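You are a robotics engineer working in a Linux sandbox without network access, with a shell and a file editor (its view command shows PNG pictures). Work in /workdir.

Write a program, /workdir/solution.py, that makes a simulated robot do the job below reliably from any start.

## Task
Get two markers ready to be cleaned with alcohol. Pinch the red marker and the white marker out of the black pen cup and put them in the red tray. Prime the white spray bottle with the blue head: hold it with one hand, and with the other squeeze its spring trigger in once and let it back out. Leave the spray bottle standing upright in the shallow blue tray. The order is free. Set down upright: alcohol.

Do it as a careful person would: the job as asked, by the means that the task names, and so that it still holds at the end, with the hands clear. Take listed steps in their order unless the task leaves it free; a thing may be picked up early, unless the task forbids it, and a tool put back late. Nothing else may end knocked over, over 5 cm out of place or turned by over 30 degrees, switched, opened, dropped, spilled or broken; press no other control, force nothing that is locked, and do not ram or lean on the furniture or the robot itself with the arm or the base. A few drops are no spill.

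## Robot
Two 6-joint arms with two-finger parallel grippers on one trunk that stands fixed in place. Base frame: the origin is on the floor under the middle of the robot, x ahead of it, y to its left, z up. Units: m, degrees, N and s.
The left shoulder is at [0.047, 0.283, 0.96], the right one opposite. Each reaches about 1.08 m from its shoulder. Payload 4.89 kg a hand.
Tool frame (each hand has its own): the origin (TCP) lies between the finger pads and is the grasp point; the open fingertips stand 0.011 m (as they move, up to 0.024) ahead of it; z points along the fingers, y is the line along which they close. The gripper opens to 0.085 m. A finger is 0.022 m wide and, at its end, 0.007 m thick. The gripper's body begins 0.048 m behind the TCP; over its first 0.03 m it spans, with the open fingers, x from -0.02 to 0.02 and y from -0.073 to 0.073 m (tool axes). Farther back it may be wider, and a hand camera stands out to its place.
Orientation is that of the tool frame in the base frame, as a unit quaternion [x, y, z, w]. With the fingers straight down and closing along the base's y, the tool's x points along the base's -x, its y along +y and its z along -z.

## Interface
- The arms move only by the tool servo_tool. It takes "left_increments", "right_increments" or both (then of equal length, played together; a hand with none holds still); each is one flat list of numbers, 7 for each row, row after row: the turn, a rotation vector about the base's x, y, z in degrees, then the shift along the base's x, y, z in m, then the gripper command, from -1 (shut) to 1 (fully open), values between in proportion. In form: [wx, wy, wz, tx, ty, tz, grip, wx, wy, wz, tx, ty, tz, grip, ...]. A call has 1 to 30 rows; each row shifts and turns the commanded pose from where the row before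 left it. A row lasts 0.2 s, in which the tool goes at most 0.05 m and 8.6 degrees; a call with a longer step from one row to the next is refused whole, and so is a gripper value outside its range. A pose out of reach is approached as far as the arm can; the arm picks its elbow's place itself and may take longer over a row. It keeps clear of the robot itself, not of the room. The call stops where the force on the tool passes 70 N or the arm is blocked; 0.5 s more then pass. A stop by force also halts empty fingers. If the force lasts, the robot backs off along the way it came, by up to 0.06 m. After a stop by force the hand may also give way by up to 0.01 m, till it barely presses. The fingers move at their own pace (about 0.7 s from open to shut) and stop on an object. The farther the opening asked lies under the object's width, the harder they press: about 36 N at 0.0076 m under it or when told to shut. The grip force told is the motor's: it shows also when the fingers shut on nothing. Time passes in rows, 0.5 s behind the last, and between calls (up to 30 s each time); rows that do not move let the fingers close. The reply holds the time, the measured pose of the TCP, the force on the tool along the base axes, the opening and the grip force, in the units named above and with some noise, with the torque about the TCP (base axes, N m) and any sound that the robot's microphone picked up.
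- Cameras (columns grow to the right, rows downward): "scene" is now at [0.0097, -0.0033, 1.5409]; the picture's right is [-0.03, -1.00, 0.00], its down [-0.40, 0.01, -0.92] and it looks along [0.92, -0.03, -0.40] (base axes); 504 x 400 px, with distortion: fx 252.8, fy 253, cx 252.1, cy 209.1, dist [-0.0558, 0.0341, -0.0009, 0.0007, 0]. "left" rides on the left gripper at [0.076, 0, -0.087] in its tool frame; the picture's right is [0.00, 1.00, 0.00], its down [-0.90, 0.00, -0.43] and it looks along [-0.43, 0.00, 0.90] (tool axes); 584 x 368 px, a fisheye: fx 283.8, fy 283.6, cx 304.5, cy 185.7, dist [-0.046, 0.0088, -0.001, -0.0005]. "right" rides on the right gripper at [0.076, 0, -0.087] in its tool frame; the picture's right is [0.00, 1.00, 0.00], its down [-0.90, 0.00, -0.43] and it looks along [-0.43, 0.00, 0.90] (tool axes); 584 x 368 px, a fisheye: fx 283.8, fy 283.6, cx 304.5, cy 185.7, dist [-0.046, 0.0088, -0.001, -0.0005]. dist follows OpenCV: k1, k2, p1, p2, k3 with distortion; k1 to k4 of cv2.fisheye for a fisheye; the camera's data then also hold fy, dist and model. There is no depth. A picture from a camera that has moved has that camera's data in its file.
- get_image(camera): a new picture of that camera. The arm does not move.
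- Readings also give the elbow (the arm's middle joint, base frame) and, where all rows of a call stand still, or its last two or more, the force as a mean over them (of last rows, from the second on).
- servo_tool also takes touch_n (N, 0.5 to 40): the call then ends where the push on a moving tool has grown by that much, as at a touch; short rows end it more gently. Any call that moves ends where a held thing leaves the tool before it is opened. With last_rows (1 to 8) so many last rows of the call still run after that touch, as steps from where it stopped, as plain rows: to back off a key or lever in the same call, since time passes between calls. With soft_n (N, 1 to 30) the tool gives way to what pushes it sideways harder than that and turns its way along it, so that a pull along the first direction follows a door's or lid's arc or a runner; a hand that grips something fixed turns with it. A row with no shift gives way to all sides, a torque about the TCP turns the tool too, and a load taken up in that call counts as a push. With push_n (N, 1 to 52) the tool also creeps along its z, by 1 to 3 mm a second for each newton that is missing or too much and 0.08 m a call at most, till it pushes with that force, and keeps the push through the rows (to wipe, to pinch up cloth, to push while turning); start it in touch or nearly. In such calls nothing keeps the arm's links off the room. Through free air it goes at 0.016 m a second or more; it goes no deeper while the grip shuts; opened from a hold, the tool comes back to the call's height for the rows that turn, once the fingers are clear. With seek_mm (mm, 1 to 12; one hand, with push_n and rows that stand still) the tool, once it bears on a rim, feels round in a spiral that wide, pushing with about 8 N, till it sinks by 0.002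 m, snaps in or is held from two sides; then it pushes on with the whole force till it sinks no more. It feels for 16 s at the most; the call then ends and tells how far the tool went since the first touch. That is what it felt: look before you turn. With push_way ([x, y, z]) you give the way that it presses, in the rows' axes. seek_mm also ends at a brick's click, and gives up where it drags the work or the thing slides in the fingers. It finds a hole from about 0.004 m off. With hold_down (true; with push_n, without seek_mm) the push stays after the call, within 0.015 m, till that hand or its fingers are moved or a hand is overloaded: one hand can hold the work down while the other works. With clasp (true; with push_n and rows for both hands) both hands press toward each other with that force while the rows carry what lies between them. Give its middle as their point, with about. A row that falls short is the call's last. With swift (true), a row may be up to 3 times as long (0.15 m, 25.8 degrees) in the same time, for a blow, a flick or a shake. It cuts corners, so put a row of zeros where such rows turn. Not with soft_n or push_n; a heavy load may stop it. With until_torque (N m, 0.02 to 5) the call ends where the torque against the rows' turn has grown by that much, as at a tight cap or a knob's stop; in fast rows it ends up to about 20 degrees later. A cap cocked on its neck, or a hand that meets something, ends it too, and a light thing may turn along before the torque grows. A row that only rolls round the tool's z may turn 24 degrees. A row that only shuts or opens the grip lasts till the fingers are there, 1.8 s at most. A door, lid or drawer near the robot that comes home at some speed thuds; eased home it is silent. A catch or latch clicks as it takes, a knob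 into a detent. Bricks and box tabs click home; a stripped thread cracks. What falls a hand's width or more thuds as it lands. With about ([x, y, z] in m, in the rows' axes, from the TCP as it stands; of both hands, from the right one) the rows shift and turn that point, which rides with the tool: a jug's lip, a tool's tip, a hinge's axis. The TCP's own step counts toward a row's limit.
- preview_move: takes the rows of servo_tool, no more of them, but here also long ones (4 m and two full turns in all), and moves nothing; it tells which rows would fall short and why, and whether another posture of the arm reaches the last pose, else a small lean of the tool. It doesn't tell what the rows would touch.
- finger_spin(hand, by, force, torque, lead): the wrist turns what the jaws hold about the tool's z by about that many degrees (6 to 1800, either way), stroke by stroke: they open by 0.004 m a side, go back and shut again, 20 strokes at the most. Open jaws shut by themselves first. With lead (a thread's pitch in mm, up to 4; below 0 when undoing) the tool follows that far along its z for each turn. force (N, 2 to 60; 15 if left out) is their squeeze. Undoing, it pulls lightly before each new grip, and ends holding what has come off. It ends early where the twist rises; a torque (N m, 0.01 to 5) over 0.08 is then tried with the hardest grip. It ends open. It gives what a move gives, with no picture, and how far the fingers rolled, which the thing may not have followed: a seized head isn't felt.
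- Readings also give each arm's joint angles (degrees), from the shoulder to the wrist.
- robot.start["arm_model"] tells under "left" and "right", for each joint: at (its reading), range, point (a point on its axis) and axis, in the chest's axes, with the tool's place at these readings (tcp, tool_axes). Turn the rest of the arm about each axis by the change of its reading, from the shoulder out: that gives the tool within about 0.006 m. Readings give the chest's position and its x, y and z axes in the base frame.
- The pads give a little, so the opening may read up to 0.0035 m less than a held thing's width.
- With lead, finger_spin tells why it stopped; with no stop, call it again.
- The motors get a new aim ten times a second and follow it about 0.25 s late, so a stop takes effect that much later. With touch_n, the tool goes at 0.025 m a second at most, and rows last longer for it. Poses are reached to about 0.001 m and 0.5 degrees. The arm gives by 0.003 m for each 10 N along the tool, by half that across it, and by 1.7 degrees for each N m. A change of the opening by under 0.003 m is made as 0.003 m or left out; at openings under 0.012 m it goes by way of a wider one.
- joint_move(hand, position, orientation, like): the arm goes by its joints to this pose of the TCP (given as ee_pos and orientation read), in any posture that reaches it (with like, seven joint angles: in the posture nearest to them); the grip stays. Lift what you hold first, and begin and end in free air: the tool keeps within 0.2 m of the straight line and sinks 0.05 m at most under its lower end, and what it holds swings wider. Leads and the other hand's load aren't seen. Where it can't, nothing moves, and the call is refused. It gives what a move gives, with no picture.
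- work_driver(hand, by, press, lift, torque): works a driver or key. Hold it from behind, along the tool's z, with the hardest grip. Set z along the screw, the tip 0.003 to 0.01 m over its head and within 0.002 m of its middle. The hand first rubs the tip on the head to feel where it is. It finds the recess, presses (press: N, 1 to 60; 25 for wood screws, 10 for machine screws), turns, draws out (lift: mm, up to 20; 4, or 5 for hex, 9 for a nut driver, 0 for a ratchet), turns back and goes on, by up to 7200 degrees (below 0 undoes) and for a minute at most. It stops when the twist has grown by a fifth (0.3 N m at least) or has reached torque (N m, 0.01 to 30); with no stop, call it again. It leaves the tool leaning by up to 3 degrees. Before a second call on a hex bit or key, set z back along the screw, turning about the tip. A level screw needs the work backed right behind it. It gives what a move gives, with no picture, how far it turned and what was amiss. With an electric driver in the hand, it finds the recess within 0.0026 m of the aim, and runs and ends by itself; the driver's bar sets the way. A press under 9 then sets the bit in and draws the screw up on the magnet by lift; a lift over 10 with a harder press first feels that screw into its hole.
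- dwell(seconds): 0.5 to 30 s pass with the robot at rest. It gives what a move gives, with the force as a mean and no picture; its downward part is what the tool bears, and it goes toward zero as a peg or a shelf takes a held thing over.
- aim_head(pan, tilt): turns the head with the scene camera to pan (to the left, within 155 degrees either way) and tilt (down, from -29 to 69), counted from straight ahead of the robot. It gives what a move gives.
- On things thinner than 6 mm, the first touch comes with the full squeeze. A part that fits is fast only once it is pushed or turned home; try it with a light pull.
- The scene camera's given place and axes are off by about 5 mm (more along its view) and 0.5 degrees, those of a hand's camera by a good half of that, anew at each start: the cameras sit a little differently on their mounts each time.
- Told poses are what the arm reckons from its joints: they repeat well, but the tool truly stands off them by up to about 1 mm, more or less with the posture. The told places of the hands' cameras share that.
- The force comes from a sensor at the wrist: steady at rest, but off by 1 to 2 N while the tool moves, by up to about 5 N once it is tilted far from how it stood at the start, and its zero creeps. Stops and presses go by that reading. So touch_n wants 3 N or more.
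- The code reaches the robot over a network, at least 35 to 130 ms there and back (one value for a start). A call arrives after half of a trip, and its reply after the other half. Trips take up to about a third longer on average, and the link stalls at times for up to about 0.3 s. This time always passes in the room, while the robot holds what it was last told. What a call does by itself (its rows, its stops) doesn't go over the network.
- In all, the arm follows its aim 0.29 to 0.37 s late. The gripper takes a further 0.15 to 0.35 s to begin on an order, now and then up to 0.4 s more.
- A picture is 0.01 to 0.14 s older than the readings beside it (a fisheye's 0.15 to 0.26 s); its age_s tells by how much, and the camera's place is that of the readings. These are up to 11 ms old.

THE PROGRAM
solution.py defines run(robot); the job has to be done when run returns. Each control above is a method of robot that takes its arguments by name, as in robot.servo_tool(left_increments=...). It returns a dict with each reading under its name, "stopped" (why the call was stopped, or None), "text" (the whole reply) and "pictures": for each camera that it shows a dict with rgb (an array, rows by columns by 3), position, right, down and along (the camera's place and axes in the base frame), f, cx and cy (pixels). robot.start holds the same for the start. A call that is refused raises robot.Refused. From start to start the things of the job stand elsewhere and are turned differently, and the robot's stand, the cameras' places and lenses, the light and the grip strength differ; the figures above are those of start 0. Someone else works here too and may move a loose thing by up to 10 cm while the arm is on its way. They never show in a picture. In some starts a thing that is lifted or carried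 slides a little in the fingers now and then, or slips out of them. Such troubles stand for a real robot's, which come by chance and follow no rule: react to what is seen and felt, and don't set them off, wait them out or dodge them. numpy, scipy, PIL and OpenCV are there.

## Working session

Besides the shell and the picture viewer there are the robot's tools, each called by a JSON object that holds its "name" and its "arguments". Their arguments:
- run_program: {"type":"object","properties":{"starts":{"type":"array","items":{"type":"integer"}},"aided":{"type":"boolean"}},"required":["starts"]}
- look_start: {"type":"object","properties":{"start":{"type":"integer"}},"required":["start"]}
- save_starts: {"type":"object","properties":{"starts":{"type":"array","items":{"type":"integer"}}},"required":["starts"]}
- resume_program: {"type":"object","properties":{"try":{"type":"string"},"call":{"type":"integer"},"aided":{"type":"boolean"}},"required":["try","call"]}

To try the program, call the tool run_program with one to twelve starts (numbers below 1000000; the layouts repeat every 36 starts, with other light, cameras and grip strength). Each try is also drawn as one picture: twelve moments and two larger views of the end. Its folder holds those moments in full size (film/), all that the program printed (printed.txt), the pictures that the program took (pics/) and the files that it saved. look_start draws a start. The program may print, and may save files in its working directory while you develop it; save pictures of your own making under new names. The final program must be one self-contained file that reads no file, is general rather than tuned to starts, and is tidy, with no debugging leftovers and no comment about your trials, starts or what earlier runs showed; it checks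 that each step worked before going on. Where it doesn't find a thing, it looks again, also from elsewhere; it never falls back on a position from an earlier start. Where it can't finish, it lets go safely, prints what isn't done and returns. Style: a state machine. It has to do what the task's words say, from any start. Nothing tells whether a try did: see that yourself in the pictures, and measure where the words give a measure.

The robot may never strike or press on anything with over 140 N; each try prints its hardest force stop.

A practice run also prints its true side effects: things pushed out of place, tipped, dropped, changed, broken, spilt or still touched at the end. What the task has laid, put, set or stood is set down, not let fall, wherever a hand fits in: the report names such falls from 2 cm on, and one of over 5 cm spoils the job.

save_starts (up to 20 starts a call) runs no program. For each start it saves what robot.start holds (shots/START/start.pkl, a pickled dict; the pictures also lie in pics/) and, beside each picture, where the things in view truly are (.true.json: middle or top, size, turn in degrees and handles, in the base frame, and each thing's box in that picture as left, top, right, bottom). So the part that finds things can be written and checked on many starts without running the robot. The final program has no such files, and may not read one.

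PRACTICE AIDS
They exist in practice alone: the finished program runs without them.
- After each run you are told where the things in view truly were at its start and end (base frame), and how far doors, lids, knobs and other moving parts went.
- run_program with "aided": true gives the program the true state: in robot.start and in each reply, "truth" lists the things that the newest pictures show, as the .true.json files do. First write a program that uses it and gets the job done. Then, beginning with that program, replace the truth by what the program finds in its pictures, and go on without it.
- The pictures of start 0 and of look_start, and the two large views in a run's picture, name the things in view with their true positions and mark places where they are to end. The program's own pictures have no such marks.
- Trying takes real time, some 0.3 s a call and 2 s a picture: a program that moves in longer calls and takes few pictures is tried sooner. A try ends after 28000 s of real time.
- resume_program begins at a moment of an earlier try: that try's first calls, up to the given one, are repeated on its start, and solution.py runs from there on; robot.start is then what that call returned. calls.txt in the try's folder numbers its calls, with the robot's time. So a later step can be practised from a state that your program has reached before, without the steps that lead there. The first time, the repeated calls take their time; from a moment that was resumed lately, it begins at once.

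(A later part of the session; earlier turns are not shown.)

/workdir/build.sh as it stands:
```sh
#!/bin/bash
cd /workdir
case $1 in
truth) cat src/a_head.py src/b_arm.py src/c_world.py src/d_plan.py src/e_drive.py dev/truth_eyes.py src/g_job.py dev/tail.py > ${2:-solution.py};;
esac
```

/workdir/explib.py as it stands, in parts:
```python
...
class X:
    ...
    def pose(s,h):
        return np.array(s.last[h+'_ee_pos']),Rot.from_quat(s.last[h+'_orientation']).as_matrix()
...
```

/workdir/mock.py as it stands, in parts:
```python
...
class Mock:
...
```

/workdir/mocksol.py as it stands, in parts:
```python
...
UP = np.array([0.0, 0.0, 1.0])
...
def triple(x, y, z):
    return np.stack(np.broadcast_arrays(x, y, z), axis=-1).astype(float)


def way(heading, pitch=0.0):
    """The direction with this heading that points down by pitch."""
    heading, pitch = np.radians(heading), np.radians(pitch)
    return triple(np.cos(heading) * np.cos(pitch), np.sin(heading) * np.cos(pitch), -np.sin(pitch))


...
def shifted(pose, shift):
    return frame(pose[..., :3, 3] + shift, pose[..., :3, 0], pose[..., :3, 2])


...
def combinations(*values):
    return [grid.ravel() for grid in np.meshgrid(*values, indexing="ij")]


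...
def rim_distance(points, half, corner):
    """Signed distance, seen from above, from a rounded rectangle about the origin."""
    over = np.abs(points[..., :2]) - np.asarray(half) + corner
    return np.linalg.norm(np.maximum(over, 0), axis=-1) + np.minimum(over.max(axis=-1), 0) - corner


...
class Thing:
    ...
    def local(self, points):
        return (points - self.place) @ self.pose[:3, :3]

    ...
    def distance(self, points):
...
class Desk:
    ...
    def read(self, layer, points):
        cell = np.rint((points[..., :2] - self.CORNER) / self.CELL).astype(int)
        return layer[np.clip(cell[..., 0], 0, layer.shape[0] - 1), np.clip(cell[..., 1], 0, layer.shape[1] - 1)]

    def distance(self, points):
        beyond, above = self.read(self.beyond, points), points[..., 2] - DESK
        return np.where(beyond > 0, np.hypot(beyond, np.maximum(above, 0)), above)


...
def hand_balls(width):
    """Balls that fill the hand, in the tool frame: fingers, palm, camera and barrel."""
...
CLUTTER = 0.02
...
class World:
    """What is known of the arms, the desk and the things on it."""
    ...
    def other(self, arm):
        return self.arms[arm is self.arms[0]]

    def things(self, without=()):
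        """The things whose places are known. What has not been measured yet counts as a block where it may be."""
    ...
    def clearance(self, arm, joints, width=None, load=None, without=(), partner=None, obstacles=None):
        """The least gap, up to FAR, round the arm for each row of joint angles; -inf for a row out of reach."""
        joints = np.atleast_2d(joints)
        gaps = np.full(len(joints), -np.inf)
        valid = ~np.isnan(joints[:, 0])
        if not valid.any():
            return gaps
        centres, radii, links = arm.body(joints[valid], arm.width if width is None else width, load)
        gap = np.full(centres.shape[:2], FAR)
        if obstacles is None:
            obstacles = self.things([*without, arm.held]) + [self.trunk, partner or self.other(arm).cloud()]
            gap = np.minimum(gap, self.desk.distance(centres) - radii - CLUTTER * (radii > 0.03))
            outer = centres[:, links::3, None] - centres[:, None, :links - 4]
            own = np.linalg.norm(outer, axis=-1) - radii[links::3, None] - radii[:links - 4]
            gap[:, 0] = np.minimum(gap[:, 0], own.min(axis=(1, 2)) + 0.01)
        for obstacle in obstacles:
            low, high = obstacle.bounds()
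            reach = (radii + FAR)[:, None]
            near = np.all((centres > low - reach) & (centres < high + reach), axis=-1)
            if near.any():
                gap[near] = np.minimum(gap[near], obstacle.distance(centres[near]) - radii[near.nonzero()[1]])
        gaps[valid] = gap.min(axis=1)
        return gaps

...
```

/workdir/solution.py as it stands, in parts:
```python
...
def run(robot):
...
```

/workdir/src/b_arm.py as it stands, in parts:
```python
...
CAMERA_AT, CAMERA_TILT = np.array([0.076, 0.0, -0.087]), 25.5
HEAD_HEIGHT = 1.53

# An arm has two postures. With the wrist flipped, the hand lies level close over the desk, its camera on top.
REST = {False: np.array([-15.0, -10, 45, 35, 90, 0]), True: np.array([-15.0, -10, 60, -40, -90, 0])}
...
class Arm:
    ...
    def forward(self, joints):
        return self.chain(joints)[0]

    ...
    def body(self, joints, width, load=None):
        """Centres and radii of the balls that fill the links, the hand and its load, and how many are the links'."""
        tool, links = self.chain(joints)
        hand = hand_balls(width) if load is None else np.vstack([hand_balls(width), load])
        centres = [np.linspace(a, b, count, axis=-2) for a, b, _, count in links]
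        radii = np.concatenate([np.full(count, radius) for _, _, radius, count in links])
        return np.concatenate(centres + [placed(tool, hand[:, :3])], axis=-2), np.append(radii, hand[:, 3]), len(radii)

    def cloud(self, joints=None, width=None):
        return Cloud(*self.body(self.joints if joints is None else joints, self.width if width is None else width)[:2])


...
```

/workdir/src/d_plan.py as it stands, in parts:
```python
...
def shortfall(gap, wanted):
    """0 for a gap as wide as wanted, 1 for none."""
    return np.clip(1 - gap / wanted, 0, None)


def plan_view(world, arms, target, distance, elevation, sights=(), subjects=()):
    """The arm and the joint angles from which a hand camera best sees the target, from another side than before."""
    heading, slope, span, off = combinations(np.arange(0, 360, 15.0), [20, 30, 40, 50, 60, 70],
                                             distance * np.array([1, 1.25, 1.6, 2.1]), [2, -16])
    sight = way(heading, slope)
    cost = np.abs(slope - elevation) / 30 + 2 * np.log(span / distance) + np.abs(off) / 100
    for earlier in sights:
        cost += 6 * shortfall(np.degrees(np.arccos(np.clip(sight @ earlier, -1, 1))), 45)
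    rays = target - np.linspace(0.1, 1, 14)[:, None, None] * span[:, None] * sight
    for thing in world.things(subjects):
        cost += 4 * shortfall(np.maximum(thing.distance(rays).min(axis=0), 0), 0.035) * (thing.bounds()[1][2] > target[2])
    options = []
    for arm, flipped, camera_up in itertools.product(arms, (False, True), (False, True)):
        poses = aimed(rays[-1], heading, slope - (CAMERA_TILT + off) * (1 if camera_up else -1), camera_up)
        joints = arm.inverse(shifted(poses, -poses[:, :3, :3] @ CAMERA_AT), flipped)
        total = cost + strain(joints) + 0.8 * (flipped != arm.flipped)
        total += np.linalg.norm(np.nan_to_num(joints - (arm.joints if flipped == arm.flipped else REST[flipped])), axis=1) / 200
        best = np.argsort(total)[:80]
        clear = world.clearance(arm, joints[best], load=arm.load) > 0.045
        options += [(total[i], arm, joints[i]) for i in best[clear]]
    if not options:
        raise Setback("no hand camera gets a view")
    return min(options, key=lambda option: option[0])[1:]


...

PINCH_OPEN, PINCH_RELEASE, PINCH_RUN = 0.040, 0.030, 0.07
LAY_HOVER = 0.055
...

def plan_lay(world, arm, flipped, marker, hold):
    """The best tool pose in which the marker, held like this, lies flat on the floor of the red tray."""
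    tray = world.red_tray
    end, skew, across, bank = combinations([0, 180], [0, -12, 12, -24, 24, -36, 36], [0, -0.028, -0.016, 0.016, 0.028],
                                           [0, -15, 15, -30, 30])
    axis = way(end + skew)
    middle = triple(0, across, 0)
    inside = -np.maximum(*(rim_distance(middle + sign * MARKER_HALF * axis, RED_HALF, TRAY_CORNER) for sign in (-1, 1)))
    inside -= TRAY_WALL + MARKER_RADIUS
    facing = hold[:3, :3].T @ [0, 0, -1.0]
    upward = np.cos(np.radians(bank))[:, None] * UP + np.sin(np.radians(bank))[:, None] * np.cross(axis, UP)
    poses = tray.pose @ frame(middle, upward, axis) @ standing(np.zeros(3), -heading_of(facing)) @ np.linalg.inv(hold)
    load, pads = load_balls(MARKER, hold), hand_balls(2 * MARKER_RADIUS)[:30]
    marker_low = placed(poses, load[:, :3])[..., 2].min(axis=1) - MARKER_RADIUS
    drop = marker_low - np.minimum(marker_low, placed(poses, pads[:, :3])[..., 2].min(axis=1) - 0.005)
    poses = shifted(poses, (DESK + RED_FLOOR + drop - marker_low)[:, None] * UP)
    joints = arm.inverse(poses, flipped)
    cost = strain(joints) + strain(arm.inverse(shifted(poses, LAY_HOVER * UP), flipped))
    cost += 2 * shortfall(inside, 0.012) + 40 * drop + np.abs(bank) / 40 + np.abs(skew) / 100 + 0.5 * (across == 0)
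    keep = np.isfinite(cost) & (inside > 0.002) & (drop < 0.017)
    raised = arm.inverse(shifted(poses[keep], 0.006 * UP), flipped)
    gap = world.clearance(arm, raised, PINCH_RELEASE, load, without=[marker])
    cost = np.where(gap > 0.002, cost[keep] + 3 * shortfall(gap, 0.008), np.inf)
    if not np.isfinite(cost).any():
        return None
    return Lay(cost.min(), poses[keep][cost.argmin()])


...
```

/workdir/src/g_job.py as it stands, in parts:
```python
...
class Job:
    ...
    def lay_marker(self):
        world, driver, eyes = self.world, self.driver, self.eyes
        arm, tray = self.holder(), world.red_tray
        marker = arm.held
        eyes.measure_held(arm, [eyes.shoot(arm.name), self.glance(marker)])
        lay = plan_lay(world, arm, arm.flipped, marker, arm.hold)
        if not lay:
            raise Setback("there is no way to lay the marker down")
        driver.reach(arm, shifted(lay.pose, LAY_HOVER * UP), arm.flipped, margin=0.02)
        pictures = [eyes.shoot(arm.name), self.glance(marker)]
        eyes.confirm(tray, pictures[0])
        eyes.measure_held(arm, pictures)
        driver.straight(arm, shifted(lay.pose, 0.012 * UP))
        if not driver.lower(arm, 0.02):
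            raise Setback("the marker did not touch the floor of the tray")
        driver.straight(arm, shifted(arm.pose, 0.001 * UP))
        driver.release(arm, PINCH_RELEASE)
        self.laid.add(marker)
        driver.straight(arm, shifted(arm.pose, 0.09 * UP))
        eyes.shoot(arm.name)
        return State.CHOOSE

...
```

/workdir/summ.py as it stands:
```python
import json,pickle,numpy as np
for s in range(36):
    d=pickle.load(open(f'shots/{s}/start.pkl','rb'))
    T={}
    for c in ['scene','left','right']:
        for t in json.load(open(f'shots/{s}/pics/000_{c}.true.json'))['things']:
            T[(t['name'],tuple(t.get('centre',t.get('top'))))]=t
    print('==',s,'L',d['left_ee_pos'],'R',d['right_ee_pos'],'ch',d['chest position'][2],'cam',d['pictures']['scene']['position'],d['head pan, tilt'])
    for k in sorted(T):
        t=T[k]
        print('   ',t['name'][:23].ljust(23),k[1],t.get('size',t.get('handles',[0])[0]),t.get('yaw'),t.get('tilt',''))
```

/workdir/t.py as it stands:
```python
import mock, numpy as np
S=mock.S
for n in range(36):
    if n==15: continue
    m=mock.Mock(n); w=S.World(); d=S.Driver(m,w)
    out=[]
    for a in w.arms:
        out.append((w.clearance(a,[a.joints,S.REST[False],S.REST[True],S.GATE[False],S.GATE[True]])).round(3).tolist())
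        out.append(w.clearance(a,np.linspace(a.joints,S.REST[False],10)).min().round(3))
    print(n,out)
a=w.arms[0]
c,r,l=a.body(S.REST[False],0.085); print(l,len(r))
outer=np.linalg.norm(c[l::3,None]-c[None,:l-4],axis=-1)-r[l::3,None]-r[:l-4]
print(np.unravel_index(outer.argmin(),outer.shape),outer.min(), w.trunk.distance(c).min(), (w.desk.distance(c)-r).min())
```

```bash
cd /workdir; python3 - <<'EOF'
p='/workdir/src/c_world.py'; s=open(p).read()
s=s.replace('''            outer = centres[:, links::3, None] - centres[:, None, :links - 4]
            own = np.linalg.norm(outer, axis=-1) - radii[links::3, None] - radii[:links - 4]
            gap[:, 0] = np.minimum(gap[:, 0], own.min(axis=(1, 2)) + 0.01)''','''            hand, inner = slice(links + PAD_BALLS, None), slice(INNER_BALLS)
            own = np.linalg.norm(centres[:, hand, None] - centres[:, None, inner], axis=-1)
            gap[:, 0] = np.minimum(gap[:, 0], np.min(own - radii[hand, None] - radii[inner], axis=(1, 2)) + 0.01)''')
open(p,'w').write(s)
p='/workdir/src/b_arm.py'; s=open(p).read()
s=s.replace("HEAD_HEIGHT = 1.53\n","HEAD_HEIGHT = 1.53\nPAD_BALLS, INNER_BALLS = 30, 18\n")
open(p,'w').write(s)
p='/workdir/src/d_plan.py'; s=open(p).read()
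s=s.replace("[:30]","[:PAD_BALLS]").replace("[30:]","[PAD_BALLS:]")
open(p,'w').write(s)
EOF
echo '{"15":[{"name":"drip tray","centre":[0.66,-0.42,1.062],"yaw":30,"tilt":0}]}' > extra.json
./build.sh truth mocksol.py; python3 t.py | sed -n '1p;13p';  python3 mock.py -v 0 | cut -c1-200 | tail -150
```

```text
0 [[0.06, 0.049, 0.049, 0.057, 0.057], np.float64(0.049), [0.06, 0.049, 0.049, 0.057, 0.057], np.float64(0.049)]
12 [[0.027, 0.049, 0.049, 0.057, 0.057], np.float64(0.027), [0.006, 0.049, 0.049, 0.057, 0.057], np.float64(0.006)]
  [17] servo_tool t=35.4 rows=[('l', 8)] L[0.7392, 0.1789, 1.2116] 0.04/0 R[0.3372, -0.3555, 1.4577] 0.085/0 
  [18] get_image left
  [19] servo_tool t=38.2 rows=[('l', 11)] L[0.7917, 0.1485, 1.1765] 0.04/0 R[0.3372, -0.3555, 1.4577] 0.085/0 
  [20] get_image left
  [21] servo_tool t=40.2 rows=[('l', 7)] L[0.7917, 0.1485, 1.1765] 0.0135/35 R[0.3372, -0.3555, 1.4577] 0.085/0 
  [22] servo_tool t=43.2 rows=[('l', 12)] L[0.7917, 0.1485, 1.2875] 0.0135/35 R[0.3372, -0.3555, 1.4577] 0.085/0 
        marker pe [0.803, 0.142, 1.24] y-3.861516575798805e-15 t0.0 
   cpu 0.4
== lay_marker
  [23] get_image left
  [24] aim_head t=44.2 rows=[] L[0.7917, 0.1485, 1.2875] 0.0135/35 R[0.3372, -0.3555, 1.4577] 0.085/0 
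  [25] get_image scene
  [26] servo_tool t=46.4 rows=[('l', 8)] L[0.792, 0.1483, 1.3567] 0.0135/35 R[0.3372, -0.3555, 1.4577] 0.085/0 
        marker pe [0.8032, 0.1419, 1.3092] y-0.008281315710996561 t0.053549068503538334 
  [27] servo_tool t=51.8 rows=[('l', 24)] L[0.8637, 0.3185, 1.2399] 0.0135/35 R[0.3372, -0.3555, 1.4577] 0.085/0 
        marker pe [0.8754, 0.2771, 1.2159] y49.23376793775352 t70.76376465222698 
  [28] servo_tool t=57.0 rows=[('l', 23)] L[0.8733, 0.4802, 1.1357] 0.0135/35 R[0.3372, -0.3555, 1.4577] 0.085/0 
        marker pe [0.9187, 0.4663, 1.1227] y-106.99999999999993 t90.0 
  [29] get_image left
  [30] aim_head t=58.0 rows=[] L[0.8733, 0.4802, 1.1357] 0.0135/35 R[0.3372, -0.3555, 1.4577] 0.085/0 
  [31] get_image scene
  [32] servo_tool t=60.2 rows=[('l', 8)] L[0.8732, 0.4802, 1.0928] 0.0135/35 R[0.3372, -0.3555, 1.4577] 0.085/0 
        marker pe [0.9186, 0.4663, 1.0798] y-106.99999999999991 t90.00000000000003 
  [33] servo_tool t=63.0 rows=[('l', 11)] L[0.8732, 0.4802, 1.08] 0.0135/35 R[0.3372, -0.3555, 1.4577] 0.085/0 touch
        marker pe [0.9186, 0.4663, 1.067] y-106.99999999999991 t90.00000000000003 
  [34] servo_tool t=64.6 rows=[('l', 5)] L[0.8732, 0.4802, 1.081] 0.0135/35 R[0.3372, -0.3555, 1.4577] 0.085/0 
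        marker pe [0.9186, 0.4663, 1.068] y-106.99999999999991 t90.00000000000003 
  [35] servo_tool t=66.6 rows=[('l', 7)] L[0.8732, 0.4802, 1.081] 0.03/0 R[0.3372, -0.3555, 1.4577] 0.085/0 
  [36] servo_tool t=69.4 rows=[('l', 11)] L[0.8732, 0.4802, 1.171] 0.03/0 R[0.3372, -0.3555, 1.4577] 0.085/0 
  [37] get_image left
   cpu 0.1
== choose
   cpu 0.0
== pinch_marker
  [38] servo_tool t=72.6 rows=[('l', 13)] L[0.765, 0.2081, 1.2251] 0.03/0 R[0.3372, -0.3555, 1.4577] 0.085/0 
  [39] get_image left
  [40] servo_tool t=74.6 rows=[('l', 7)] L[0.7651, 0.2084, 1.2954] 0.03/0 R[0.3372, -0.3555, 1.4577] 0.085/0 
  [41] servo_tool t=80.0 rows=[('l', 24)] L[0.7793, 0.1217, 1.2921] 0.03/0 R[0.3372, -0.3555, 1.4577] 0.085/0 
  [42] get_image left
  [43] servo_tool t=82.0 rows=[('l', 7)] L[0.7793, 0.1217, 1.2921] 0.04/0 R[0.3372, -0.3555, 1.4577] 0.085/0 
  [44] servo_tool t=87.4 rows=[('l', 24)] L[0.7792, 0.1885, 1.2816] 0.04/0 R[0.3372, -0.3555, 1.4577] 0.085/0 
  [45] servo_tool t=89.4 rows=[('l', 7)] L[0.7791, 0.1884, 1.2115] 0.04/0 R[0.3372, -0.3555, 1.4577] 0.085/0 
  [46] get_image left
  [47] servo_tool t=92.2 rows=[('l', 11)] L[0.8161, 0.1404, 1.1765] 0.04/0 R[0.3372, -0.3555, 1.4577] 0.085/0 
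  [48] get_image left
  [49] servo_tool t=94.2 rows=[('l', 7)] L[0.8161, 0.1404, 1.1765] 0.0135/35 R[0.3372, -0.3555, 1.4577] 0.085/0 
  [50] servo_tool t=97.2 rows=[('l', 12)] L[0.8161, 0.1404, 1.2875] 0.0135/35 R[0.3372, -0.3555, 1.4577] 0.085/0 
        marker pe [0.824, 0.13, 1.24] y-1.3723234457434335e-15 t0.0 
   cpu 0.4
== lay_marker
  [51] get_image left
  [52] aim_head t=98.2 rows=[] L[0.8161, 0.1404, 1.2875] 0.0135/35 R[0.3372, -0.3555, 1.4577] 0.085/0 
  [53] get_image scene
  [54] servo_tool t=100.0 rows=[('l', 6)] L[0.8163, 0.1404, 1.3169] 0.0135/35 R[0.3372, -0.3555, 1.4577] 0.085/0 
        marker pe [0.8242, 0.13, 1.2694] y-0.011770449893483465 t0.07077161815737462 
  [55] servo_tool t=105.0 rows=[('l', 22)] L[0.865, 0.2973, 1.2213] 0.0135/35 R[0.3372, -0.3555, 1.4577] 0.085/0 
        marker pe [0.9042, 0.307, 1.193] y-54.36358422140499 t63.62957792831318 
  [56] servo_tool t=109.8 rows=[('l', 21)] L[0.8614, 0.4413, 1.1378] 0.0135/35 R[0.3372, -0.3555, 1.4577] 0.085/0 
        marker pe [0.9059, 0.4242, 1.1252] y-106.99999999999997 t90.00000000000001 
  [57] get_image left
  [58] aim_head t=110.8 rows=[] L[0.8614, 0.4413, 1.1378] 0.0135/35 R[0.3372, -0.3555, 1.4577] 0.085/0 
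  [59] get_image scene
  [60] servo_tool t=113.0 rows=[('l', 8)] L[0.8614, 0.4413, 1.0949] 0.0135/35 R[0.3372, -0.3555, 1.4577] 0.085/0 
        marker pe [0.9059, 0.4242, 1.0822] y-106.99999999999999 t90.00000000000001 
  [61] servo_tool t=115.8 rows=[('l', 11)] L[0.8614, 0.4413, 1.0821] 0.0135/35 R[0.3372, -0.3555, 1.4577] 0.085/0 touch
        marker pe [0.9059, 0.4242, 1.0695] y-106.99999999999999 t90.00000000000001 
  [62] servo_tool t=117.4 rows=[('l', 5)] L[0.8614, 0.4413, 1.0831] 0.0135/35 R[0.3372, -0.3555, 1.4577] 0.085/0 
        marker pe [0.9059, 0.4242, 1.0705] y-106.99999999999999 t90.00000000000001 
  [63] servo_tool t=119.4 rows=[('l', 7)] L[0.8614, 0.4413, 1.0831] 0.03/0 R[0.3372, -0.3555, 1.4577] 0.085/0 
  [64] servo_tool t=122.2 rows=[('l', 11)] L[0.8614, 0.4413, 1.1731] 0.03/0 R[0.3372, -0.3555, 1.4577] 0.085/0 
  [65] get_image left
   cpu 0.1
== choose
   cpu 0.0
== take_bottle
  [66] servo_tool t=127.2 rows=[('l', 22)] L[0.3371, 0.3556, 1.4577] 0.03/0 R[0.3372, -0.3555, 1.4577] 0.085/0 
  [67] servo_tool t=131.0 rows=[('r', 16)] L[0.3371, 0.3556, 1.4577] 0.03/0 R[0.6394, -0.363, 1.204] 0.085/0 
  [68] get_image right
  [69] servo_tool t=135.2 rows=[('r', 18)] L[0.3371, 0.3556, 1.4577] 0.03/0 R[0.688, -0.4735, 1.1768] 0.085/0 
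  [70] get_image right
  [71] servo_tool t=138.6 rows=[('r', 14)] L[0.3371, 0.3556, 1.4577] 0.03/0 R[0.735, -0.1479, 1.254] 0.085/0 
  [72] get_image right
  [73] servo_tool t=143.8 rows=[('r', 23)] L[0.3371, 0.3556, 1.4577] 0.03/0 R[0.6709, -0.1327, 1.3422] 0.085/0 
  [74] servo_tool t=146.0 rows=[('r', 8)] L[0.3371, 0.3556, 1.4577] 0.03/0 R[0.6014, -0.0349, 1.3123] 0.085/0 
  [75] get_image right
  [76] servo_tool t=151.0 rows=[('r', 22)] L[0.3371, 0.3556, 1.4577] 0.03/0 R[0.4366, -0.2524, 1.4881] 0.085/0 
  [77] joint_move t=154.0 rows=[] L[0.3371, 0.3556, 1.4577] 0.03/0 R[0.565, -0.3423, 1.6197] 0.085/0 
  [78] servo_tool t=158.8 rows=[('r', 21)] L[0.3371, 0.3556, 1.4577] 0.03/0 R[0.6435, -0.0688, 1.1333] 0.085/0 
  [79] get_image right
  [80] servo_tool t=162.0 rows=[('r', 13)] L[0.3371, 0.3556, 1.4577] 0.03/0 R[0.6869, 0.0098, 1.127] 0.085/0 
  [81] get_image right
  [82] servo_tool t=164.0 rows=[('r', 7)] L[0.3371, 0.3556, 1.4577] 0.03/0 R[0.6869, 0.0098, 1.127] 0.05/35 
  [83] servo_tool t=165.8 rows=[('r', 6)] L[0.3371, 0.3556, 1.4577] 0.03/0 R[0.6869, 0.0098, 1.147] 0.05/35 
        alcohol s [0.686, 0.008, 1.176] y61.0 t0.0 
   cpu 1.0
== choose
   cpu 0.0
== prime_bottle
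  [84] servo_tool t=167.8 rows=[('l', 7)] L[0.3371, 0.3556, 1.4577] 0.085/0 R[0.6869, 0.0098, 1.147] 0.05/35 
  [85] servo_tool t=171.8 rows=[('l', 17)] L[0.4367, 0.2524, 1.4882] 0.085/0 R[0.6869, 0.0098, 1.147] 0.05/35 
  [86] joint_move t=174.8 rows=[] L[0.565, 0.3423, 1.6197] 0.085/0 R[0.6869, 0.0098, 1.147] 0.05/35 
  [87] servo_tool t=178.2 rows=[('l', 14)] L[0.5472, 0.4118, 1.5305] 0.085/0 R[0.6869, 0.0098, 1.147] 0.05/35 
  [88] servo_tool t=180.6 rows=[('r', 9)] L[0.5472, 0.4118, 1.5305] 0.085/0 R[0.6944, 0.0143, 1.152] 0.05/35 
        alcohol s [0.693, 0.0129, 1.181] y44.999999999999964 t1.4787793334710982e-06 
  [89] servo_tool t=184.8 rows=[('l', 18)] L[0.6195, 0.0864, 1.222] 0.085/0 R[0.6944, 0.0143, 1.152] 0.05/35 
  [90] get_image left
  [91] get_image right
  [92] aim_head t=185.8 rows=[] L[0.6195, 0.0864, 1.222] 0.085/0 R[0.6944, 0.0143, 1.152] 0.05/35 
  [93] get_image scene
  [94] servo_tool t=187.4 rows=[('l', 5)] L[0.6194, 0.0865, 1.222] 0.085/0 R[0.6944, 0.0143, 1.152] 0.05/35 
  [95] servo_tool t=190.8 rows=[('l', 14)] L[0.6902, 0.0157, 1.222] 0.085/0 R[0.6944, 0.0143, 1.152] 0.05/35 
  [96] get_image left
  [97] servo_tool t=192.8 rows=[('l', 7)] L[0.6902, 0.0157, 1.222] 0.051/35 R[0.6944, 0.0143, 1.152] 0.05/35 
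  [98] get_image left
  [99] servo_tool t=194.8 rows=[('l', 7)] L[0.6902, 0.0157, 1.222] 0.085/0 R[0.6944, 0.0143, 1.152] 0.05/35 
  [100] get_image left
  [101] servo_tool t=198.2 rows=[('l', 14)] L[0.6195, 0.0864, 1.222] 0.085/0 R[0.6944, 0.0143, 1.152] 0.05/35 
  [102] servo_tool t=202.4 rows=[('l', 18)] L[0.5472, 0.4118, 1.5305] 0.085/0 R[0.6944, 0.0143, 1.152] 0.05/35 
   cpu 0.4
== choose
   cpu 0.0
== stand_bottle
  [103] servo_tool t=205.4 rows=[('r', 12)] L[0.5472, 0.4118, 1.5305] 0.085/0 R[0.6963, -0.1302, 1.223] 0.05/35 
        alcohol s [0.6948, -0.1317, 1.252] y45.0009508555321 t0.09774521278117425 
  [104] servo_tool t=209.0 rows=[('r', 15)] L[0.5472, 0.4118, 1.5305] 0.085/0 R[0.6763, -0.3707, 1.206] 0.05/35 
        alcohol s [0.6745, -0.3717, 1.235] y26.99999999999997 t2.4148365394514667e-06 
  [105] get_image right
  [106] aim_head t=210.0 rows=[] L[0.5472, 0.4118, 1.5305] 0.085/0 R[0.6763, -0.3707, 1.206] 0.05/35 
  [107] get_image scene
  [108] servo_tool t=212.8 rows=[('r', 11)] L[0.5472, 0.4118, 1.5305] 0.085/0 R[0.6763, -0.3707, 1.143] 0.05/35 
        alcohol s [0.6745, -0.3717, 1.172] y26.99999999999997 t2.4148365394514667e-06 
  [109] servo_tool t=215.8 rows=[('r', 12)] L[0.5472, 0.4118, 1.5305] 0.085/0 R[0.6763, -0.3707, 1.1302] 0.05/35 touch
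        alcohol s [0.6745, -0.3717, 1.1592] y26.99999999999997 t2.4148365394514667e-06 
  [110] servo_tool t=217.4 rows=[('r', 5)] L[0.5472, 0.4118, 1.5305] 0.085/0 R[0.6763, -0.3707, 1.1307] 0.05/35 
        alcohol s [0.6745, -0.3717, 1.1597] y26.99999999999997 t2.561320938754782e-06 
  [111] servo_tool t=219.4 rows=[('r', 7)] L[0.5472, 0.4118, 1.5305] 0.085/0 R[0.6763, -0.3707, 1.1307] 0.085/0 
  [112] servo_tool t=222.6 rows=[('r', 13)] L[0.5472, 0.4118, 1.5305] 0.085/0 R[0.5963, -0.4115, 1.137] 0.085/0 
  [113] get_image right
   cpu 0.9
== choose
   cpu 0.0
== check
  [114] servo_tool t=224.8 rows=[('r', 8)] L[0.5472, 0.4118, 1.5305] 0.085/0 R[0.5966, -0.4118, 1.257] 0.085/0 
  [115] servo_tool t=228.2 rows=[('r', 14)] L[0.5472, 0.4118, 1.5305] 0.085/0 R[0.5472, -0.4118, 1.5305] 0.085/0 
  [116] aim_head t=229.2 rows=[] L[0.5472, 0.4118, 1.5305] 0.085/0 R[0.5472, -0.4118, 1.5305] 0.085/0 
  [117] get_image scene
Both markers lie in the red tray, and the primed spray bottle stands in the blue tray.
   cpu 0.0

0 3s robot 229s surve pinch lay_m pinch lay_m take_ prime stand check ['Both markers lie in the red tray, and the primed spray bottle stands in the blue tray.']
```

```bash
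cd /workdir; export OMP_NUM_THREADS=1; (python3 mock.py $(seq 0 17) > m1.txt & python3 mock.py $(seq 18 35) > m2.txt; wait); cat m1.txt m2.txt | cut -c1-220 | sed 's/Both markers lie.*/OK/'
```

```text
0 3s robot 229s surve pinch lay_m pinch lay_m take_ prime stand check ['OK
1 4s robot 233s surve pinch lay_m pinch lay_m take_ prime stand check ['OK
2 10s robot 264s surve pinch lay_m pinch lay_m take_ regri take_ prime stand check ['OK
3 6s robot 258s surve pinch lay_m pinch lay_m take_ prime stand regri take_ stand check ['OK
4 1s robot 67s surve pinch lay_m pinch recov ['PINCH_MARKER: there is no way to pinch a marker']
5 2s robot 75s surve pinch lay_m pinch recov ['PINCH_MARKER: there is no way to pinch a marker']
6 9s robot 296s surve pinch lay_m pinch lay_m take_ regri take_ prime stand regri take_ stand check ['OK
7 2s robot 77s surve pinch lay_m pinch recov ['PINCH_MARKER: there is no way to pinch a marker']
8 2s robot 73s surve pinch lay_m pinch recov ['PINCH_MARKER: there is no way to pinch a marker']
9 7s robot 264s surve pinch lay_m pinch lay_m take_ prime stand regri take_ stand check ['OK
10 2s robot 70s surve pinch lay_m pinch recov ['PINCH_MARKER: there is no way to pinch a marker']
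11 2s robot 73s surve pinch lay_m pinch recov ['PINCH_MARKER: there is no way to pinch a marker']
12 2s robot 166s surve pinch lay_m pinch lay_m take_ recov ['TAKE_BOTTLE: there is no clear way for the right arm']
13 7s robot 312s surve pinch lay_m pinch lay_m take_ regri take_ regri take_ prime stand check ['OK
14 3s robot 225s surve pinch lay_m pinch lay_m take_ prime stand check ['OK
15 4s robot 220s surve pinch lay_m pinch lay_m take_ prime stand check ['OK
16 6s robot 264s surve pinch lay_m pinch lay_m take_ prime stand regri take_ stand check ['OK
17 3s robot 221s surve pinch lay_m pinch lay_m take_ prime stand check ['OK
18 2s robot 68s surve pinch lay_m pinch recov ['PINCH_MARKER: there is no way to pinch a marker']
19 6s robot 258s surve pinch lay_m pinch lay_m take_ regri take_ prime stand check ['OK
20 5s robot 251s surve pinch lay_m pinch lay_m take_ regri take_ prime stand check ['OK
21 1s robot 80s surve pinch lay_m pinch recov ['PINCH_MARKER: there is no way to pinch a marker']
22 5s robot 252s surve pinch lay_m pinch lay_m take_ regri take_ prime stand check ['OK
23 5s robot 273s surve pinch lay_m pinch lay_m take_ regri take_ prime stand check ['OK
24 5s robot 215s surve pinch lay_m pinch lay_m take_ prime stand check ['OK
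25 6s robot 271s surve pinch lay_m pinch lay_m take_ regri take_ prime stand check ['OK
26 1s robot 65s surve pinch lay_m pinch recov ['PINCH_MARKER: there is no way to pinch a marker']
27 7s robot 273s surve pinch lay_m pinch lay_m take_ regri take_ prime stand check ['OK
28 1s robot 121s surve pinch lay_m pinch lay_m recov ['LAY_MARKER: the left arm did not arrive: out of reach']
29 2s robot 70s surve pinch lay_m pinch recov ['PINCH_MARKER: there is no way to pinch a marker']
30 5s robot 256s surve pinch lay_m pinch lay_m take_ regri take_ prime stand check ['OK
31 3s robot 219s surve pinch lay_m pinch lay_m take_ prime stand check ['OK
32 4s robot 208s surve pinch lay_m pinch lay_m take_ prime stand check ['OK
33 1s robot 68s surve pinch lay_m pinch recov ['PINCH_MARKER: there is no way to pinch a marker']
34 1s robot 70s surve pinch lay_m pinch recov ['PINCH_MARKER: there is no way to pinch a marker']
35 6s robot 247s surve pinch lay_m pinch lay_m take_ regri take_ prime stand check ['OK
```

```bash
cd /workdir; python3 mock.py -v 28 | cut -c1-200 | tail -22;  python3 mock.py -v 12 | cut -c1-200 | tail -18; python3 mock.py -v 4 | cut -c1-200 | grep -A1 touch;  python3 mock.py -v 7 | cut -c1-200 | grep -A1 touch; python3 summ.py | grep -A8 -E '== (4|7|12|28) ' | grep -E '==|tray|sprayer  '
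```

```text
  [56] servo_tool t=108.8 rows=[('l', 29)] L[0.812, 0.5446, 1.1379] 0.0135/35 R[0.3372, -0.3555, 1.4577] 0.0851/0 
        marker pe [0.8259, 0.499, 1.1252] y-159.00000000000006 t89.99999999999999 
  [57] get_image left
  [58] aim_head t=109.8 rows=[] L[0.812, 0.5446, 1.1379] 0.0135/35 R[0.3372, -0.3555, 1.4577] 0.0851/0 
  [59] get_image scene
  [60] servo_tool t=112.0 rows=[('l', 8)] L[0.812, 0.5446, 1.0948] 0.0135/35 R[0.3372, -0.3555, 1.4577] 0.0851/0 
        marker pe [0.8259, 0.499, 1.0822] y-158.99999999999997 t89.99999999999997 
  [61] servo_tool t=114.8 rows=[('l', 11)] L[0.812, 0.5446, 1.0821] 0.0135/35 R[0.3372, -0.3555, 1.4577] 0.0851/0 touch
        marker pe [0.8259, 0.499, 1.0695] y-158.99999999999997 t89.99999999999997 
  [62] servo_tool t=116.4 rows=[('l', 5)] L[0.812, 0.5446, 1.0831] 0.0135/35 R[0.3372, -0.3555, 1.4577] 0.0851/0 
        marker pe [0.8259, 0.499, 1.0705] y-158.99999999999997 t89.99999999999996 
  [63] servo_tool t=118.4 rows=[('l', 7)] L[0.812, 0.5446, 1.0831] 0.03/0 R[0.3372, -0.3555, 1.4577] 0.0851/0 
  [64] servo_tool t=121.2 rows=[('l', 11)] L[0.812, 0.5446, 1.1506] 0.03/0 R[0.3372, -0.3555, 1.4577] 0.0851/0 out of reach
   cpu 0.1
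LAY_MARKER: the left arm did not arrive: out of reach
== recover
  [65] get_image left
  [66] get_image right
  [67] get_image scene
   cpu 0.0

28 1s robot 121s surve pinch lay_m pinch lay_m recov ['LAY_MARKER: the left arm did not arrive: out of reach']
  [74] servo_tool t=144.6 rows=[('r', 16)] L[0.3372, 0.3555, 1.4577] 0.0853/0 R[0.5472, -0.4119, 1.5305] 0.03/0 
  [75] servo_tool t=148.2 rows=[('r', 15)] L[0.3372, 0.3555, 1.4577] 0.0853/0 R[0.3005, -0.4018, 1.2705] 0.03/0 
  [76] get_image right
  [77] servo_tool t=152.6 rows=[('r', 19)] L[0.3372, 0.3555, 1.4577] 0.0853/0 R[0.5468, -0.2237, 1.6197] 0.03/0 
  [78] servo_tool t=154.8 rows=[('r', 8)] L[0.3372, 0.3555, 1.4577] 0.0853/0 R[0.565, -0.3423, 1.6196] 0.03/0 
  [79] joint_move t=157.8 rows=[] L[0.3372, 0.3555, 1.4577] 0.0853/0 R[0.4367, -0.2524, 1.4882] 0.03/0 
  [80] servo_tool t=164.0 rows=[('r', 28)] L[0.3372, 0.3555, 1.4577] 0.0853/0 R[0.4644, -0.3064, 1.2539] 0.03/0 
  [81] get_image right
  [82] servo_tool t=166.0 rows=[('r', 7)] L[0.3372, 0.3555, 1.4577] 0.0853/0 R[0.4644, -0.3064, 1.2539] 0.085/0 
   cpu 1.0
TAKE_BOTTLE: there is no clear way for the right arm
== recover
  [83] get_image left
  [84] get_image right
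  [85] get_image scene
   cpu 0.0

12 2s robot 166s surve pinch lay_m pinch lay_m take_ recov ['TAKE_BOTTLE: there is no clear way for the right arm']
  [31] servo_tool t=52.4 rows=[('l', 11)] L[0.7433, 0.3969, 1.0781] 0.0135/35 R[0.3372, -0.3555, 1.4577] 0.0853/0 touch
        marker pe [0.7931, 0.4058, 1.0675] y-79.99999999999996 t90.00000000000004 
  [33] servo_tool t=60.8 rows=[('l', 11)] L[0.6379, 0.4139, 1.0801] 0.0135/35 R[0.3372, -0.3555, 1.4577] 0.0851/0 touch
        marker pe [0.6791, 0.3902, 1.067] y-120.00000000000001 t90.0 
== 4 L [0.3163, 0.2247, 1.3342] R [0.3812, -0.0755, 1.3135] ch 0.9601 cam [0.0069 0.007  1.5284] [4.3, 30.9]
    alcohol sprayer         (0.97, 0.206, 1.156) [0.098, 0.05, 0.212] -82.0 0
    drip tray               (0.995, -0.253, 1.054) [0.232, 0.132] 67.0 
    red tray                (0.796, 0.39, 1.067) [0.2, 0.13, 0.035] -170.0 0
== 5 L [0.3391, 0.1882, 1.3051] R [0.3803, -0.0799, 1.2762] ch 0.96 cam [ 7.4000e-03 -1.3000e-03  1.5297e+00] [-0.8, 30.1]
    alcohol sprayer         (0.989, 0.047, 1.156) [0.098, 0.05, 0.212] 1.0 0
== 7 L [0.3325, 0.1999, 1.3053] R [0.3789, -0.0852, 1.2762] ch 0.9599 cam [0.0083 0.0168 1.5408] [10.1, 23.4]
    alcohol sprayer         (0.89, -0.069, 1.156) [0.098, 0.05, 0.212] 74.0 0
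    drip tray               (0.95, -0.278, 1.054) [0.232, 0.132] 125.0 
    red tray                (0.687, 0.404, 1.067) [0.2, 0.13, 0.035] -30.0 0
== 8 L [0.4036, 0.248, 1.2761] R [0.3747, -0.1026, 1.2763] ch 0.9602 cam [0.0028 0.0088 1.5173] [5.7, 37.9]
    alcohol sprayer         (0.809, -0.085, 1.156) [0.098, 0.05, 0.212] 62.0 0
== 12 L [0.3831, -0.0606, 1.3053] R [0.3612, -0.428, 1.3213] ch 0.9601 cam [-0.0167 -0.0532  1.5132] [-37.5, 40.5]
    alcohol sprayer         (0.42, -0.461, 1.156) [0.098, 0.05, 0.212] -88.0 0
    drip tray               (0.55, -0.824, 1.054) [0.232, 0.132] -92.0 
    red tray                (0.95, -0.233, 1.067) [0.2, 0.13, 0.035] -13.0 0
== 13 L [0.3441, 0.1794, 1.3252] R [0.3764, -0.0944, 1.3048] ch 0.9601 cam [ 0.0062 -0.0058  1.5259] [-3.6, 32.4]
== 28 L [0.3413, 0.1839, 1.3313] R [0.3686, -0.1226, 1.2763] ch 0.9601 cam [ 0.0069 -0.0017  1.528 ] [-1.0, 31.2]
    alcohol sprayer         (1.02, -0.145, 1.156) [0.098, 0.05, 0.212] -78.0 0
    drip tray               (0.69, -0.309, 1.054) [0.232, 0.132] 138.0 
    drip tray               (0.69, -0.309, 1.062) [0.24, 0.14, 0.025] 138.0 0
    red tray                (0.852, 0.509, 1.067) [0.2, 0.13, 0.035] 111.0 0
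```

```bash
cd /workdir; cat > t.py <<'EOF'
import mock, numpy as np, sys, io, contextlib
S=mock.S
orig=S.World.route
def route(self,arm,start,goal,**k):
    r=orig(self,arm,start,goal,**k)
    if r is None:
        k.pop('level',None); k.pop('margin',None)
        print('NOROUTE',arm.name,start.round(),goal.round(),self.clearance(arm,[start,goal],**k),arm.forward(goal)[:3,3],file=sys.stderr)
        for t in self.things()+[self.trunk,self.other(arm).cloud()]:
            print('   ',getattr(t,'name','other'),self.clearance(arm,[start,goal],obstacles=[t]).round(3),file=sys.stderr)
        print('   none',self.clearance(arm,np.linspace(start,goal,12)).round(3),file=sys.stderr)
    return r
S.World.route=route
with contextlib.redirect_stdout(io.StringIO()): S.run(mock.Mock(int(sys.argv[1])))
EOF
python3 t.py 12
```

```text
NOROUTE right [ 21.  11.  68.  35. 134. -35.] [ -58.    3.   88.   43.   67. -160.] [0.05114396 0.027393  ] [ 0.42362616 -0.56483955  1.15384586]
    spray bottle [0.06  0.054]
    pen cup [0.06 0.06]
    red tray [0.06 0.06]
    blue tray [0.06 0.06]
    white marker [0.06 0.06]
    red marker [0.06 0.06]
    figure [0.06 0.06]
    figure [0.06 0.06]
    trunk [0.051 0.06 ]
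    other [0.06 0.06]
   none [ 0.051  0.06   0.044  0.023 -0.002 -0.015 -0.014 -0.022 -0.006  0.005
  0.023  0.027]
```

```bash
cd /workdir; cat > t2.py <<'EOF'
import mock, numpy as np, sys, io, contextlib
S=mock.S
a=S.Arm('right'); q=np.array([-58.,3,88,43,67,-160])
c,r,l=a.body(q,0.085)
own=np.linalg.norm(c[l+30:,None]-c[None,:18],axis=-1)-r[l+30:,None]-r[:18]
print(own.min(),np.unravel_index(own.argmin(),own.shape)); i=(c[:,2]-r-1.05-0.02*(r>0.03)).argmin(); print(i,c[i],r[i]); print(a.forward(q).round(2))
EOF
python3 t2.py
```

```text
0.15408588848394794 (np.int64(26), np.int64(17))
0 [ 0.1803587  -0.35219715  1.07983554] 0.056
[[ 0.01 -1.   -0.03  0.42]
 [-0.62 -0.03  0.79 -0.57]
 [-0.79  0.01 -0.62  1.15]
 [ 0.    0.    0.    1.  ]]
```

```bash
cd /workdir; python3 - <<'EOF'
p='/workdir/src/c_world.py'; s=open(p).read()
s=s.replace("self.desk.distance(centres) - radii - CLUTTER * (radii > 0.03))","self.desk.distance(centres - CLUTTER * (radii > 0.03)[:, None] * UP) - radii)")
open(p,'w').write(s)
p='/workdir/src/d_plan.py'; s=open(p).read()
s=s.replace("PINCH_RUN = 0.040, 0.030, 0.07","PINCH_RUN = 0.040, 0.023, 0.07")
s=s.replace("0.8 * (flipped != arm.flipped)","1.5 * (flipped != arm.flipped)")
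s=s.replace('''    end, skew, across, bank = combinations([0, 180], [0, -12, 12, -24, 24, -36, 36], [0, -0.028, -0.016, 0.016, 0.028],
                                           [0, -15, 15, -30, 30])
    axis = way(end + skew)
    middle = triple(0, across, 0)
''','''    end, skew, across, bank = combinations([0, 180], np.arange(-36, 37, 12.0), np.arange(-0.033, 0.034, 0.0055),
                                           np.arange(-30, 31, 15.0))
    axis = way(end + skew)
    middle = across[:, None] * way(skew + 90)
''')
s=s.replace('''np.abs(skew) / 100 + 0.5 * (across == 0)
''','''np.abs(skew) / 40
    if not any(rests_in(other, tray) for other in world.markers if other is not marker):
        cost += 4 * shortfall(np.abs(across), 0.016)
''')
s=s.replace('''def plan_lay(''','''def rests_in(thing, tray):
    return thing.pose is not None and rim_distance(tray.local(thing.place), *tray.shape.prisms[0][:2]) < 0


def plan_lay(''')
s=s.replace('''    keep = np.isfinite(cost) & (inside > 0.002) & (drop < 0.017)
''','''    cost[(inside < 0.002) | (drop > 0.017)] = np.inf
    keep = np.argsort(cost)[:min(200, np.isfinite(cost).sum())]
''')
open(p,'w').write(s)
p='/workdir/src/g_job.py'; s=open(p).read()
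s=s.replace("shifted(arm.pose, 0.09 * UP)","shifted(lay.pose, LAY_HOVER * UP)")
open(p,'w').write(s)
EOF
./build.sh truth mocksol.py; cat > all.sh <<'EOF'
export OMP_NUM_THREADS=1; (python3 mock.py $(seq 0 17) > m1.txt & python3 mock.py $(seq 18 35) > m2.txt; wait); cat m1.txt m2.txt | cut -c1-260 | sed 's/Both markers lie.*/OK/; s/surve pinch lay_m pinch lay_m/M/'
EOF
bash all.sh
```

```text
0 4s robot 228s M take_ prime stand check ['OK
1 4s robot 233s M take_ prime stand check ['OK
2 10s robot 263s M take_ regri take_ prime stand check ['OK
3 6s robot 260s M take_ prime stand regri take_ stand check ['OK
4 7s robot 265s M take_ regri take_ prime stand check ['OK
5 8s robot 317s M take_ regri take_ prime stand regri take_ stand check ['OK
6 9s robot 295s M take_ regri take_ prime stand regri take_ stand check ['OK
7 2s robot 77s surve pinch lay_m pinch recov ['PINCH_MARKER: there is no way to pinch a marker']
8 2s robot 72s surve pinch lay_m pinch recov ['PINCH_MARKER: there is no way to pinch a marker']
9 6s robot 277s M take_ prime stand regri take_ stand check ['OK
10 3s robot 75s surve pinch lay_m pinch recov ['PINCH_MARKER: there is no way to pinch a marker']
11 3s robot 69s surve pinch lay_m pinch recov ['PINCH_MARKER: there is no way to pinch a marker']
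12 8s robot 184s M take_ regri recov ['REGRIP_BOTTLE: there is no way to carry the bottle']
13 7s robot 294s M take_ regri take_ regri take_ prime stand check ['OK
14 2s robot 68s surve pinch lay_m pinch recov ['PINCH_MARKER: there is no way to pinch a marker']
15 3s robot 219s M take_ prime stand check ['OK
16 6s robot 261s M take_ prime stand regri take_ stand check ['OK
17 3s robot 220s M take_ prime stand check ['OK
18 9s robot 295s M take_ prime stand regri take_ stand check ['OK
19 2s robot 75s surve pinch lay_m pinch recov ['PINCH_MARKER: there is no way to pinch a marker']
20 6s robot 256s M take_ regri take_ prime stand check ['OK
21 2s robot 79s surve pinch lay_m pinch recov ['PINCH_MARKER: there is no way to pinch a marker']
22 5s robot 253s M take_ regri take_ prime stand check ['OK
23 5s robot 254s M take_ regri take_ prime stand check ['OK
24 4s robot 221s M take_ prime stand check ['OK
25 6s robot 244s M take_ regri take_ prime stand check ['OK
26 2s robot 64s surve pinch lay_m pinch recov ['PINCH_MARKER: there is no way to pinch a marker']
27 7s robot 251s M take_ regri take_ prime stand check ['OK
28 5s robot 256s M take_ regri take_ prime stand check ['OK
29 8s robot 261s M take_ prime stand regri take_ stand check ['OK
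30 5s robot 253s M take_ regri take_ prime stand check ['OK
31 3s robot 218s M take_ prime stand check ['OK
32 3s robot 213s M take_ prime stand check ['OK
33 5s robot 252s M take_ regri take_ prime stand check ['OK
34 6s robot 254s M take_ prime stand regri take_ stand check ['OK
35 6s robot 249s M take_ regri take_ prime stand check ['OK
```

```bash
cd /workdir; cat > t.py <<'EOF'
import mock, numpy as np, sys, io, contextlib
S=mock.S
orig=S.plan_lay
def pl(world,arm,flipped,marker,hold):
    r=orig(world,arm,flipped,marker,hold)
    tray=world.red_tray
    if r:
        M=np.linalg.inv(tray.pose)@r.pose@hold
        print(marker.name,arm.name,flipped,'hold',hold[:3,2].round(2),hold[:3,3].round(3),'cost %.2f'%r.cost,M[:3,3].round(3),M[:3,2].round(2),'tool',r.pose[:3,2].round(2),file=sys.stderr)
    else: print(marker.name,arm.name,flipped,'hold',hold[:3,2].round(2),hold[:3,3].round(3),None,file=sys.stderr)
    return r
S.plan_lay=pl
with contextlib.redirect_stdout(io.StringIO()): S.run(mock.Mock(int(sys.argv[1])))
EOF
python3 t.py 7 2>&1 | head -40; python3 - <<'EOF'
import sys; sys.path.insert(0,'/workdir')
import mocksol as S
print(S.hand_balls(0.023)[30:46].round(3))
EOF
```

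```text
white marker left False hold [-0.87  0.   -0.5 ] [ 0.035 -0.     0.035] cost 0.27 [0.    0.022 0.018] [-1.  0.  0.] tool [ 0.43 -0.25 -0.87]
red marker right False hold [ 0.87 -0.   -0.5 ] [-0.035  0.     0.047] None
red marker right False hold [-0.87  0.   -0.5 ] [0.035 0.    0.047] None
red marker right False hold [ 0.87 -0.   -0.5 ] [-0.047  0.     0.054] None
red marker right False hold [-0.87  0.   -0.5 ] [0.047 0.    0.054] None
white marker left False hold [-0.87  0.   -0.5 ] [0.035 0.    0.035] cost 0.27 [0.    0.022 0.018] [-1.  0.  0.] tool [ 0.43 -0.25 -0.87]
red marker left False hold [-0.87  0.   -0.5 ] [-0.     0.     0.015] None
red marker left False hold [-0.71  0.   -0.71] [-0.     0.     0.015] None
red marker left False hold [ 0.71 -0.   -0.71] [ 0.    -0.     0.015] None
red marker left False hold [ 0.87  0.   -0.5 ] [ 0.    -0.     0.015] None
red marker left True hold [ 0.87  0.   -0.5 ] [0.    0.    0.015] None
red marker left False hold [-0.87  0.   -0.5 ] [0.035 0.    0.035] None
red marker left False hold [-0.71  0.   -0.71] [0.028 0.    0.043] None
red marker left False hold [-0.71  0.   -0.71] [-0.028  0.    -0.013] None
red marker left False hold [ 0.71 -0.   -0.71] [-0.028 -0.     0.043] None
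red marker left False hold [ 0.71 -0.   -0.71] [ 0.028 -0.    -0.013] None
red marker left False hold [ 0.87  0.   -0.5 ] [ 0.035 -0.    -0.005] None
red marker left False hold [ 0.87  0.   -0.5 ] [-0.035  0.     0.035] None
red marker right False hold [-0.87  0.   -0.5 ] [-0.     0.     0.015] None
red marker right False hold [ 0.87 -0.   -0.5 ] [0.    0.    0.015] None
red marker right False hold [ 0.71  0.   -0.71] [0.    0.    0.015] None
red marker right False hold [-0.71 -0.   -0.71] [-0.    -0.     0.015] None
red marker left True hold [-0.87 -0.   -0.5 ] [-0.    -0.     0.015] None
red marker left False hold [-0.87  0.   -0.5 ] [0.047 0.    0.042] None
red marker left False hold [-0.71  0.   -0.71] [0.038 0.    0.053] None
red marker left False hold [ 0.71 -0.   -0.71] [-0.038 -0.     0.053] None
red marker left False hold [ 0.87  0.   -0.5 ] [-0.047  0.     0.042] None
red marker left True hold [ 0.87  0.   -0.5 ] [ 0.035  0.    -0.005] None
red marker left True hold [ 0.87 -0.   -0.5 ] [-0.035  0.     0.035] None
red marker right False hold [ 0.71 -0.   -0.71] [ 0.028 -0.    -0.013] None
red marker right False hold [-0.71  0.   -0.71] [-0.028  0.    -0.013] None
red marker right False hold [ 0.87 -0.   -0.5 ] [ 0.035  0.    -0.005] None
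red marker right False hold [ 0.87 -0.   -0.5 ] [-0.035  0.     0.035] None
red marker right False hold [-0.87  0.   -0.5 ] [0.035 0.    0.035] None
red marker left False hold [-0.87  0.   -0.5 ] [0.    0.    0.021] None
red marker left False hold [-0.71  0.   -0.71] [0.    0.    0.021] None
red marker left False hold [ 0.71 -0.   -0.71] [-0.    -0.     0.021] None
red marker left False hold [ 0.87  0.   -0.5 ] [-0.     0.     0.021] None
red marker left True hold [ 0.87 -0.   -0.5 ] [-0.047  0.     0.042] None
red marker right False hold [ 0.87  0.   -0.5 ] [-0.047  0.     0.042] None
[[-0.009 -0.024 -0.02   0.011]
 [-0.009  0.024 -0.02   0.011]
 [ 0.009 -0.024 -0.02   0.011]
 [ 0.009  0.024 -0.02   0.011]
 [-0.009 -0.034 -0.038  0.011]
 [-0.009  0.034 -0.038  0.011]
 [ 0.009 -0.034 -0.038  0.011]
 [ 0.009  0.034 -0.038  0.011]
 [-0.009 -0.043 -0.055  0.011]
 [-0.009  0.043 -0.055  0.011]
 [ 0.009 -0.043 -0.055  0.011]
 [ 0.009  0.043 -0.055  0.011]
 [-0.009 -0.053 -0.073  0.011]
 [-0.009  0.053 -0.073  0.011]
 [ 0.009 -0.053 -0.073  0.011]
 [ 0.009  0.053 -0.073  0.011]]
```

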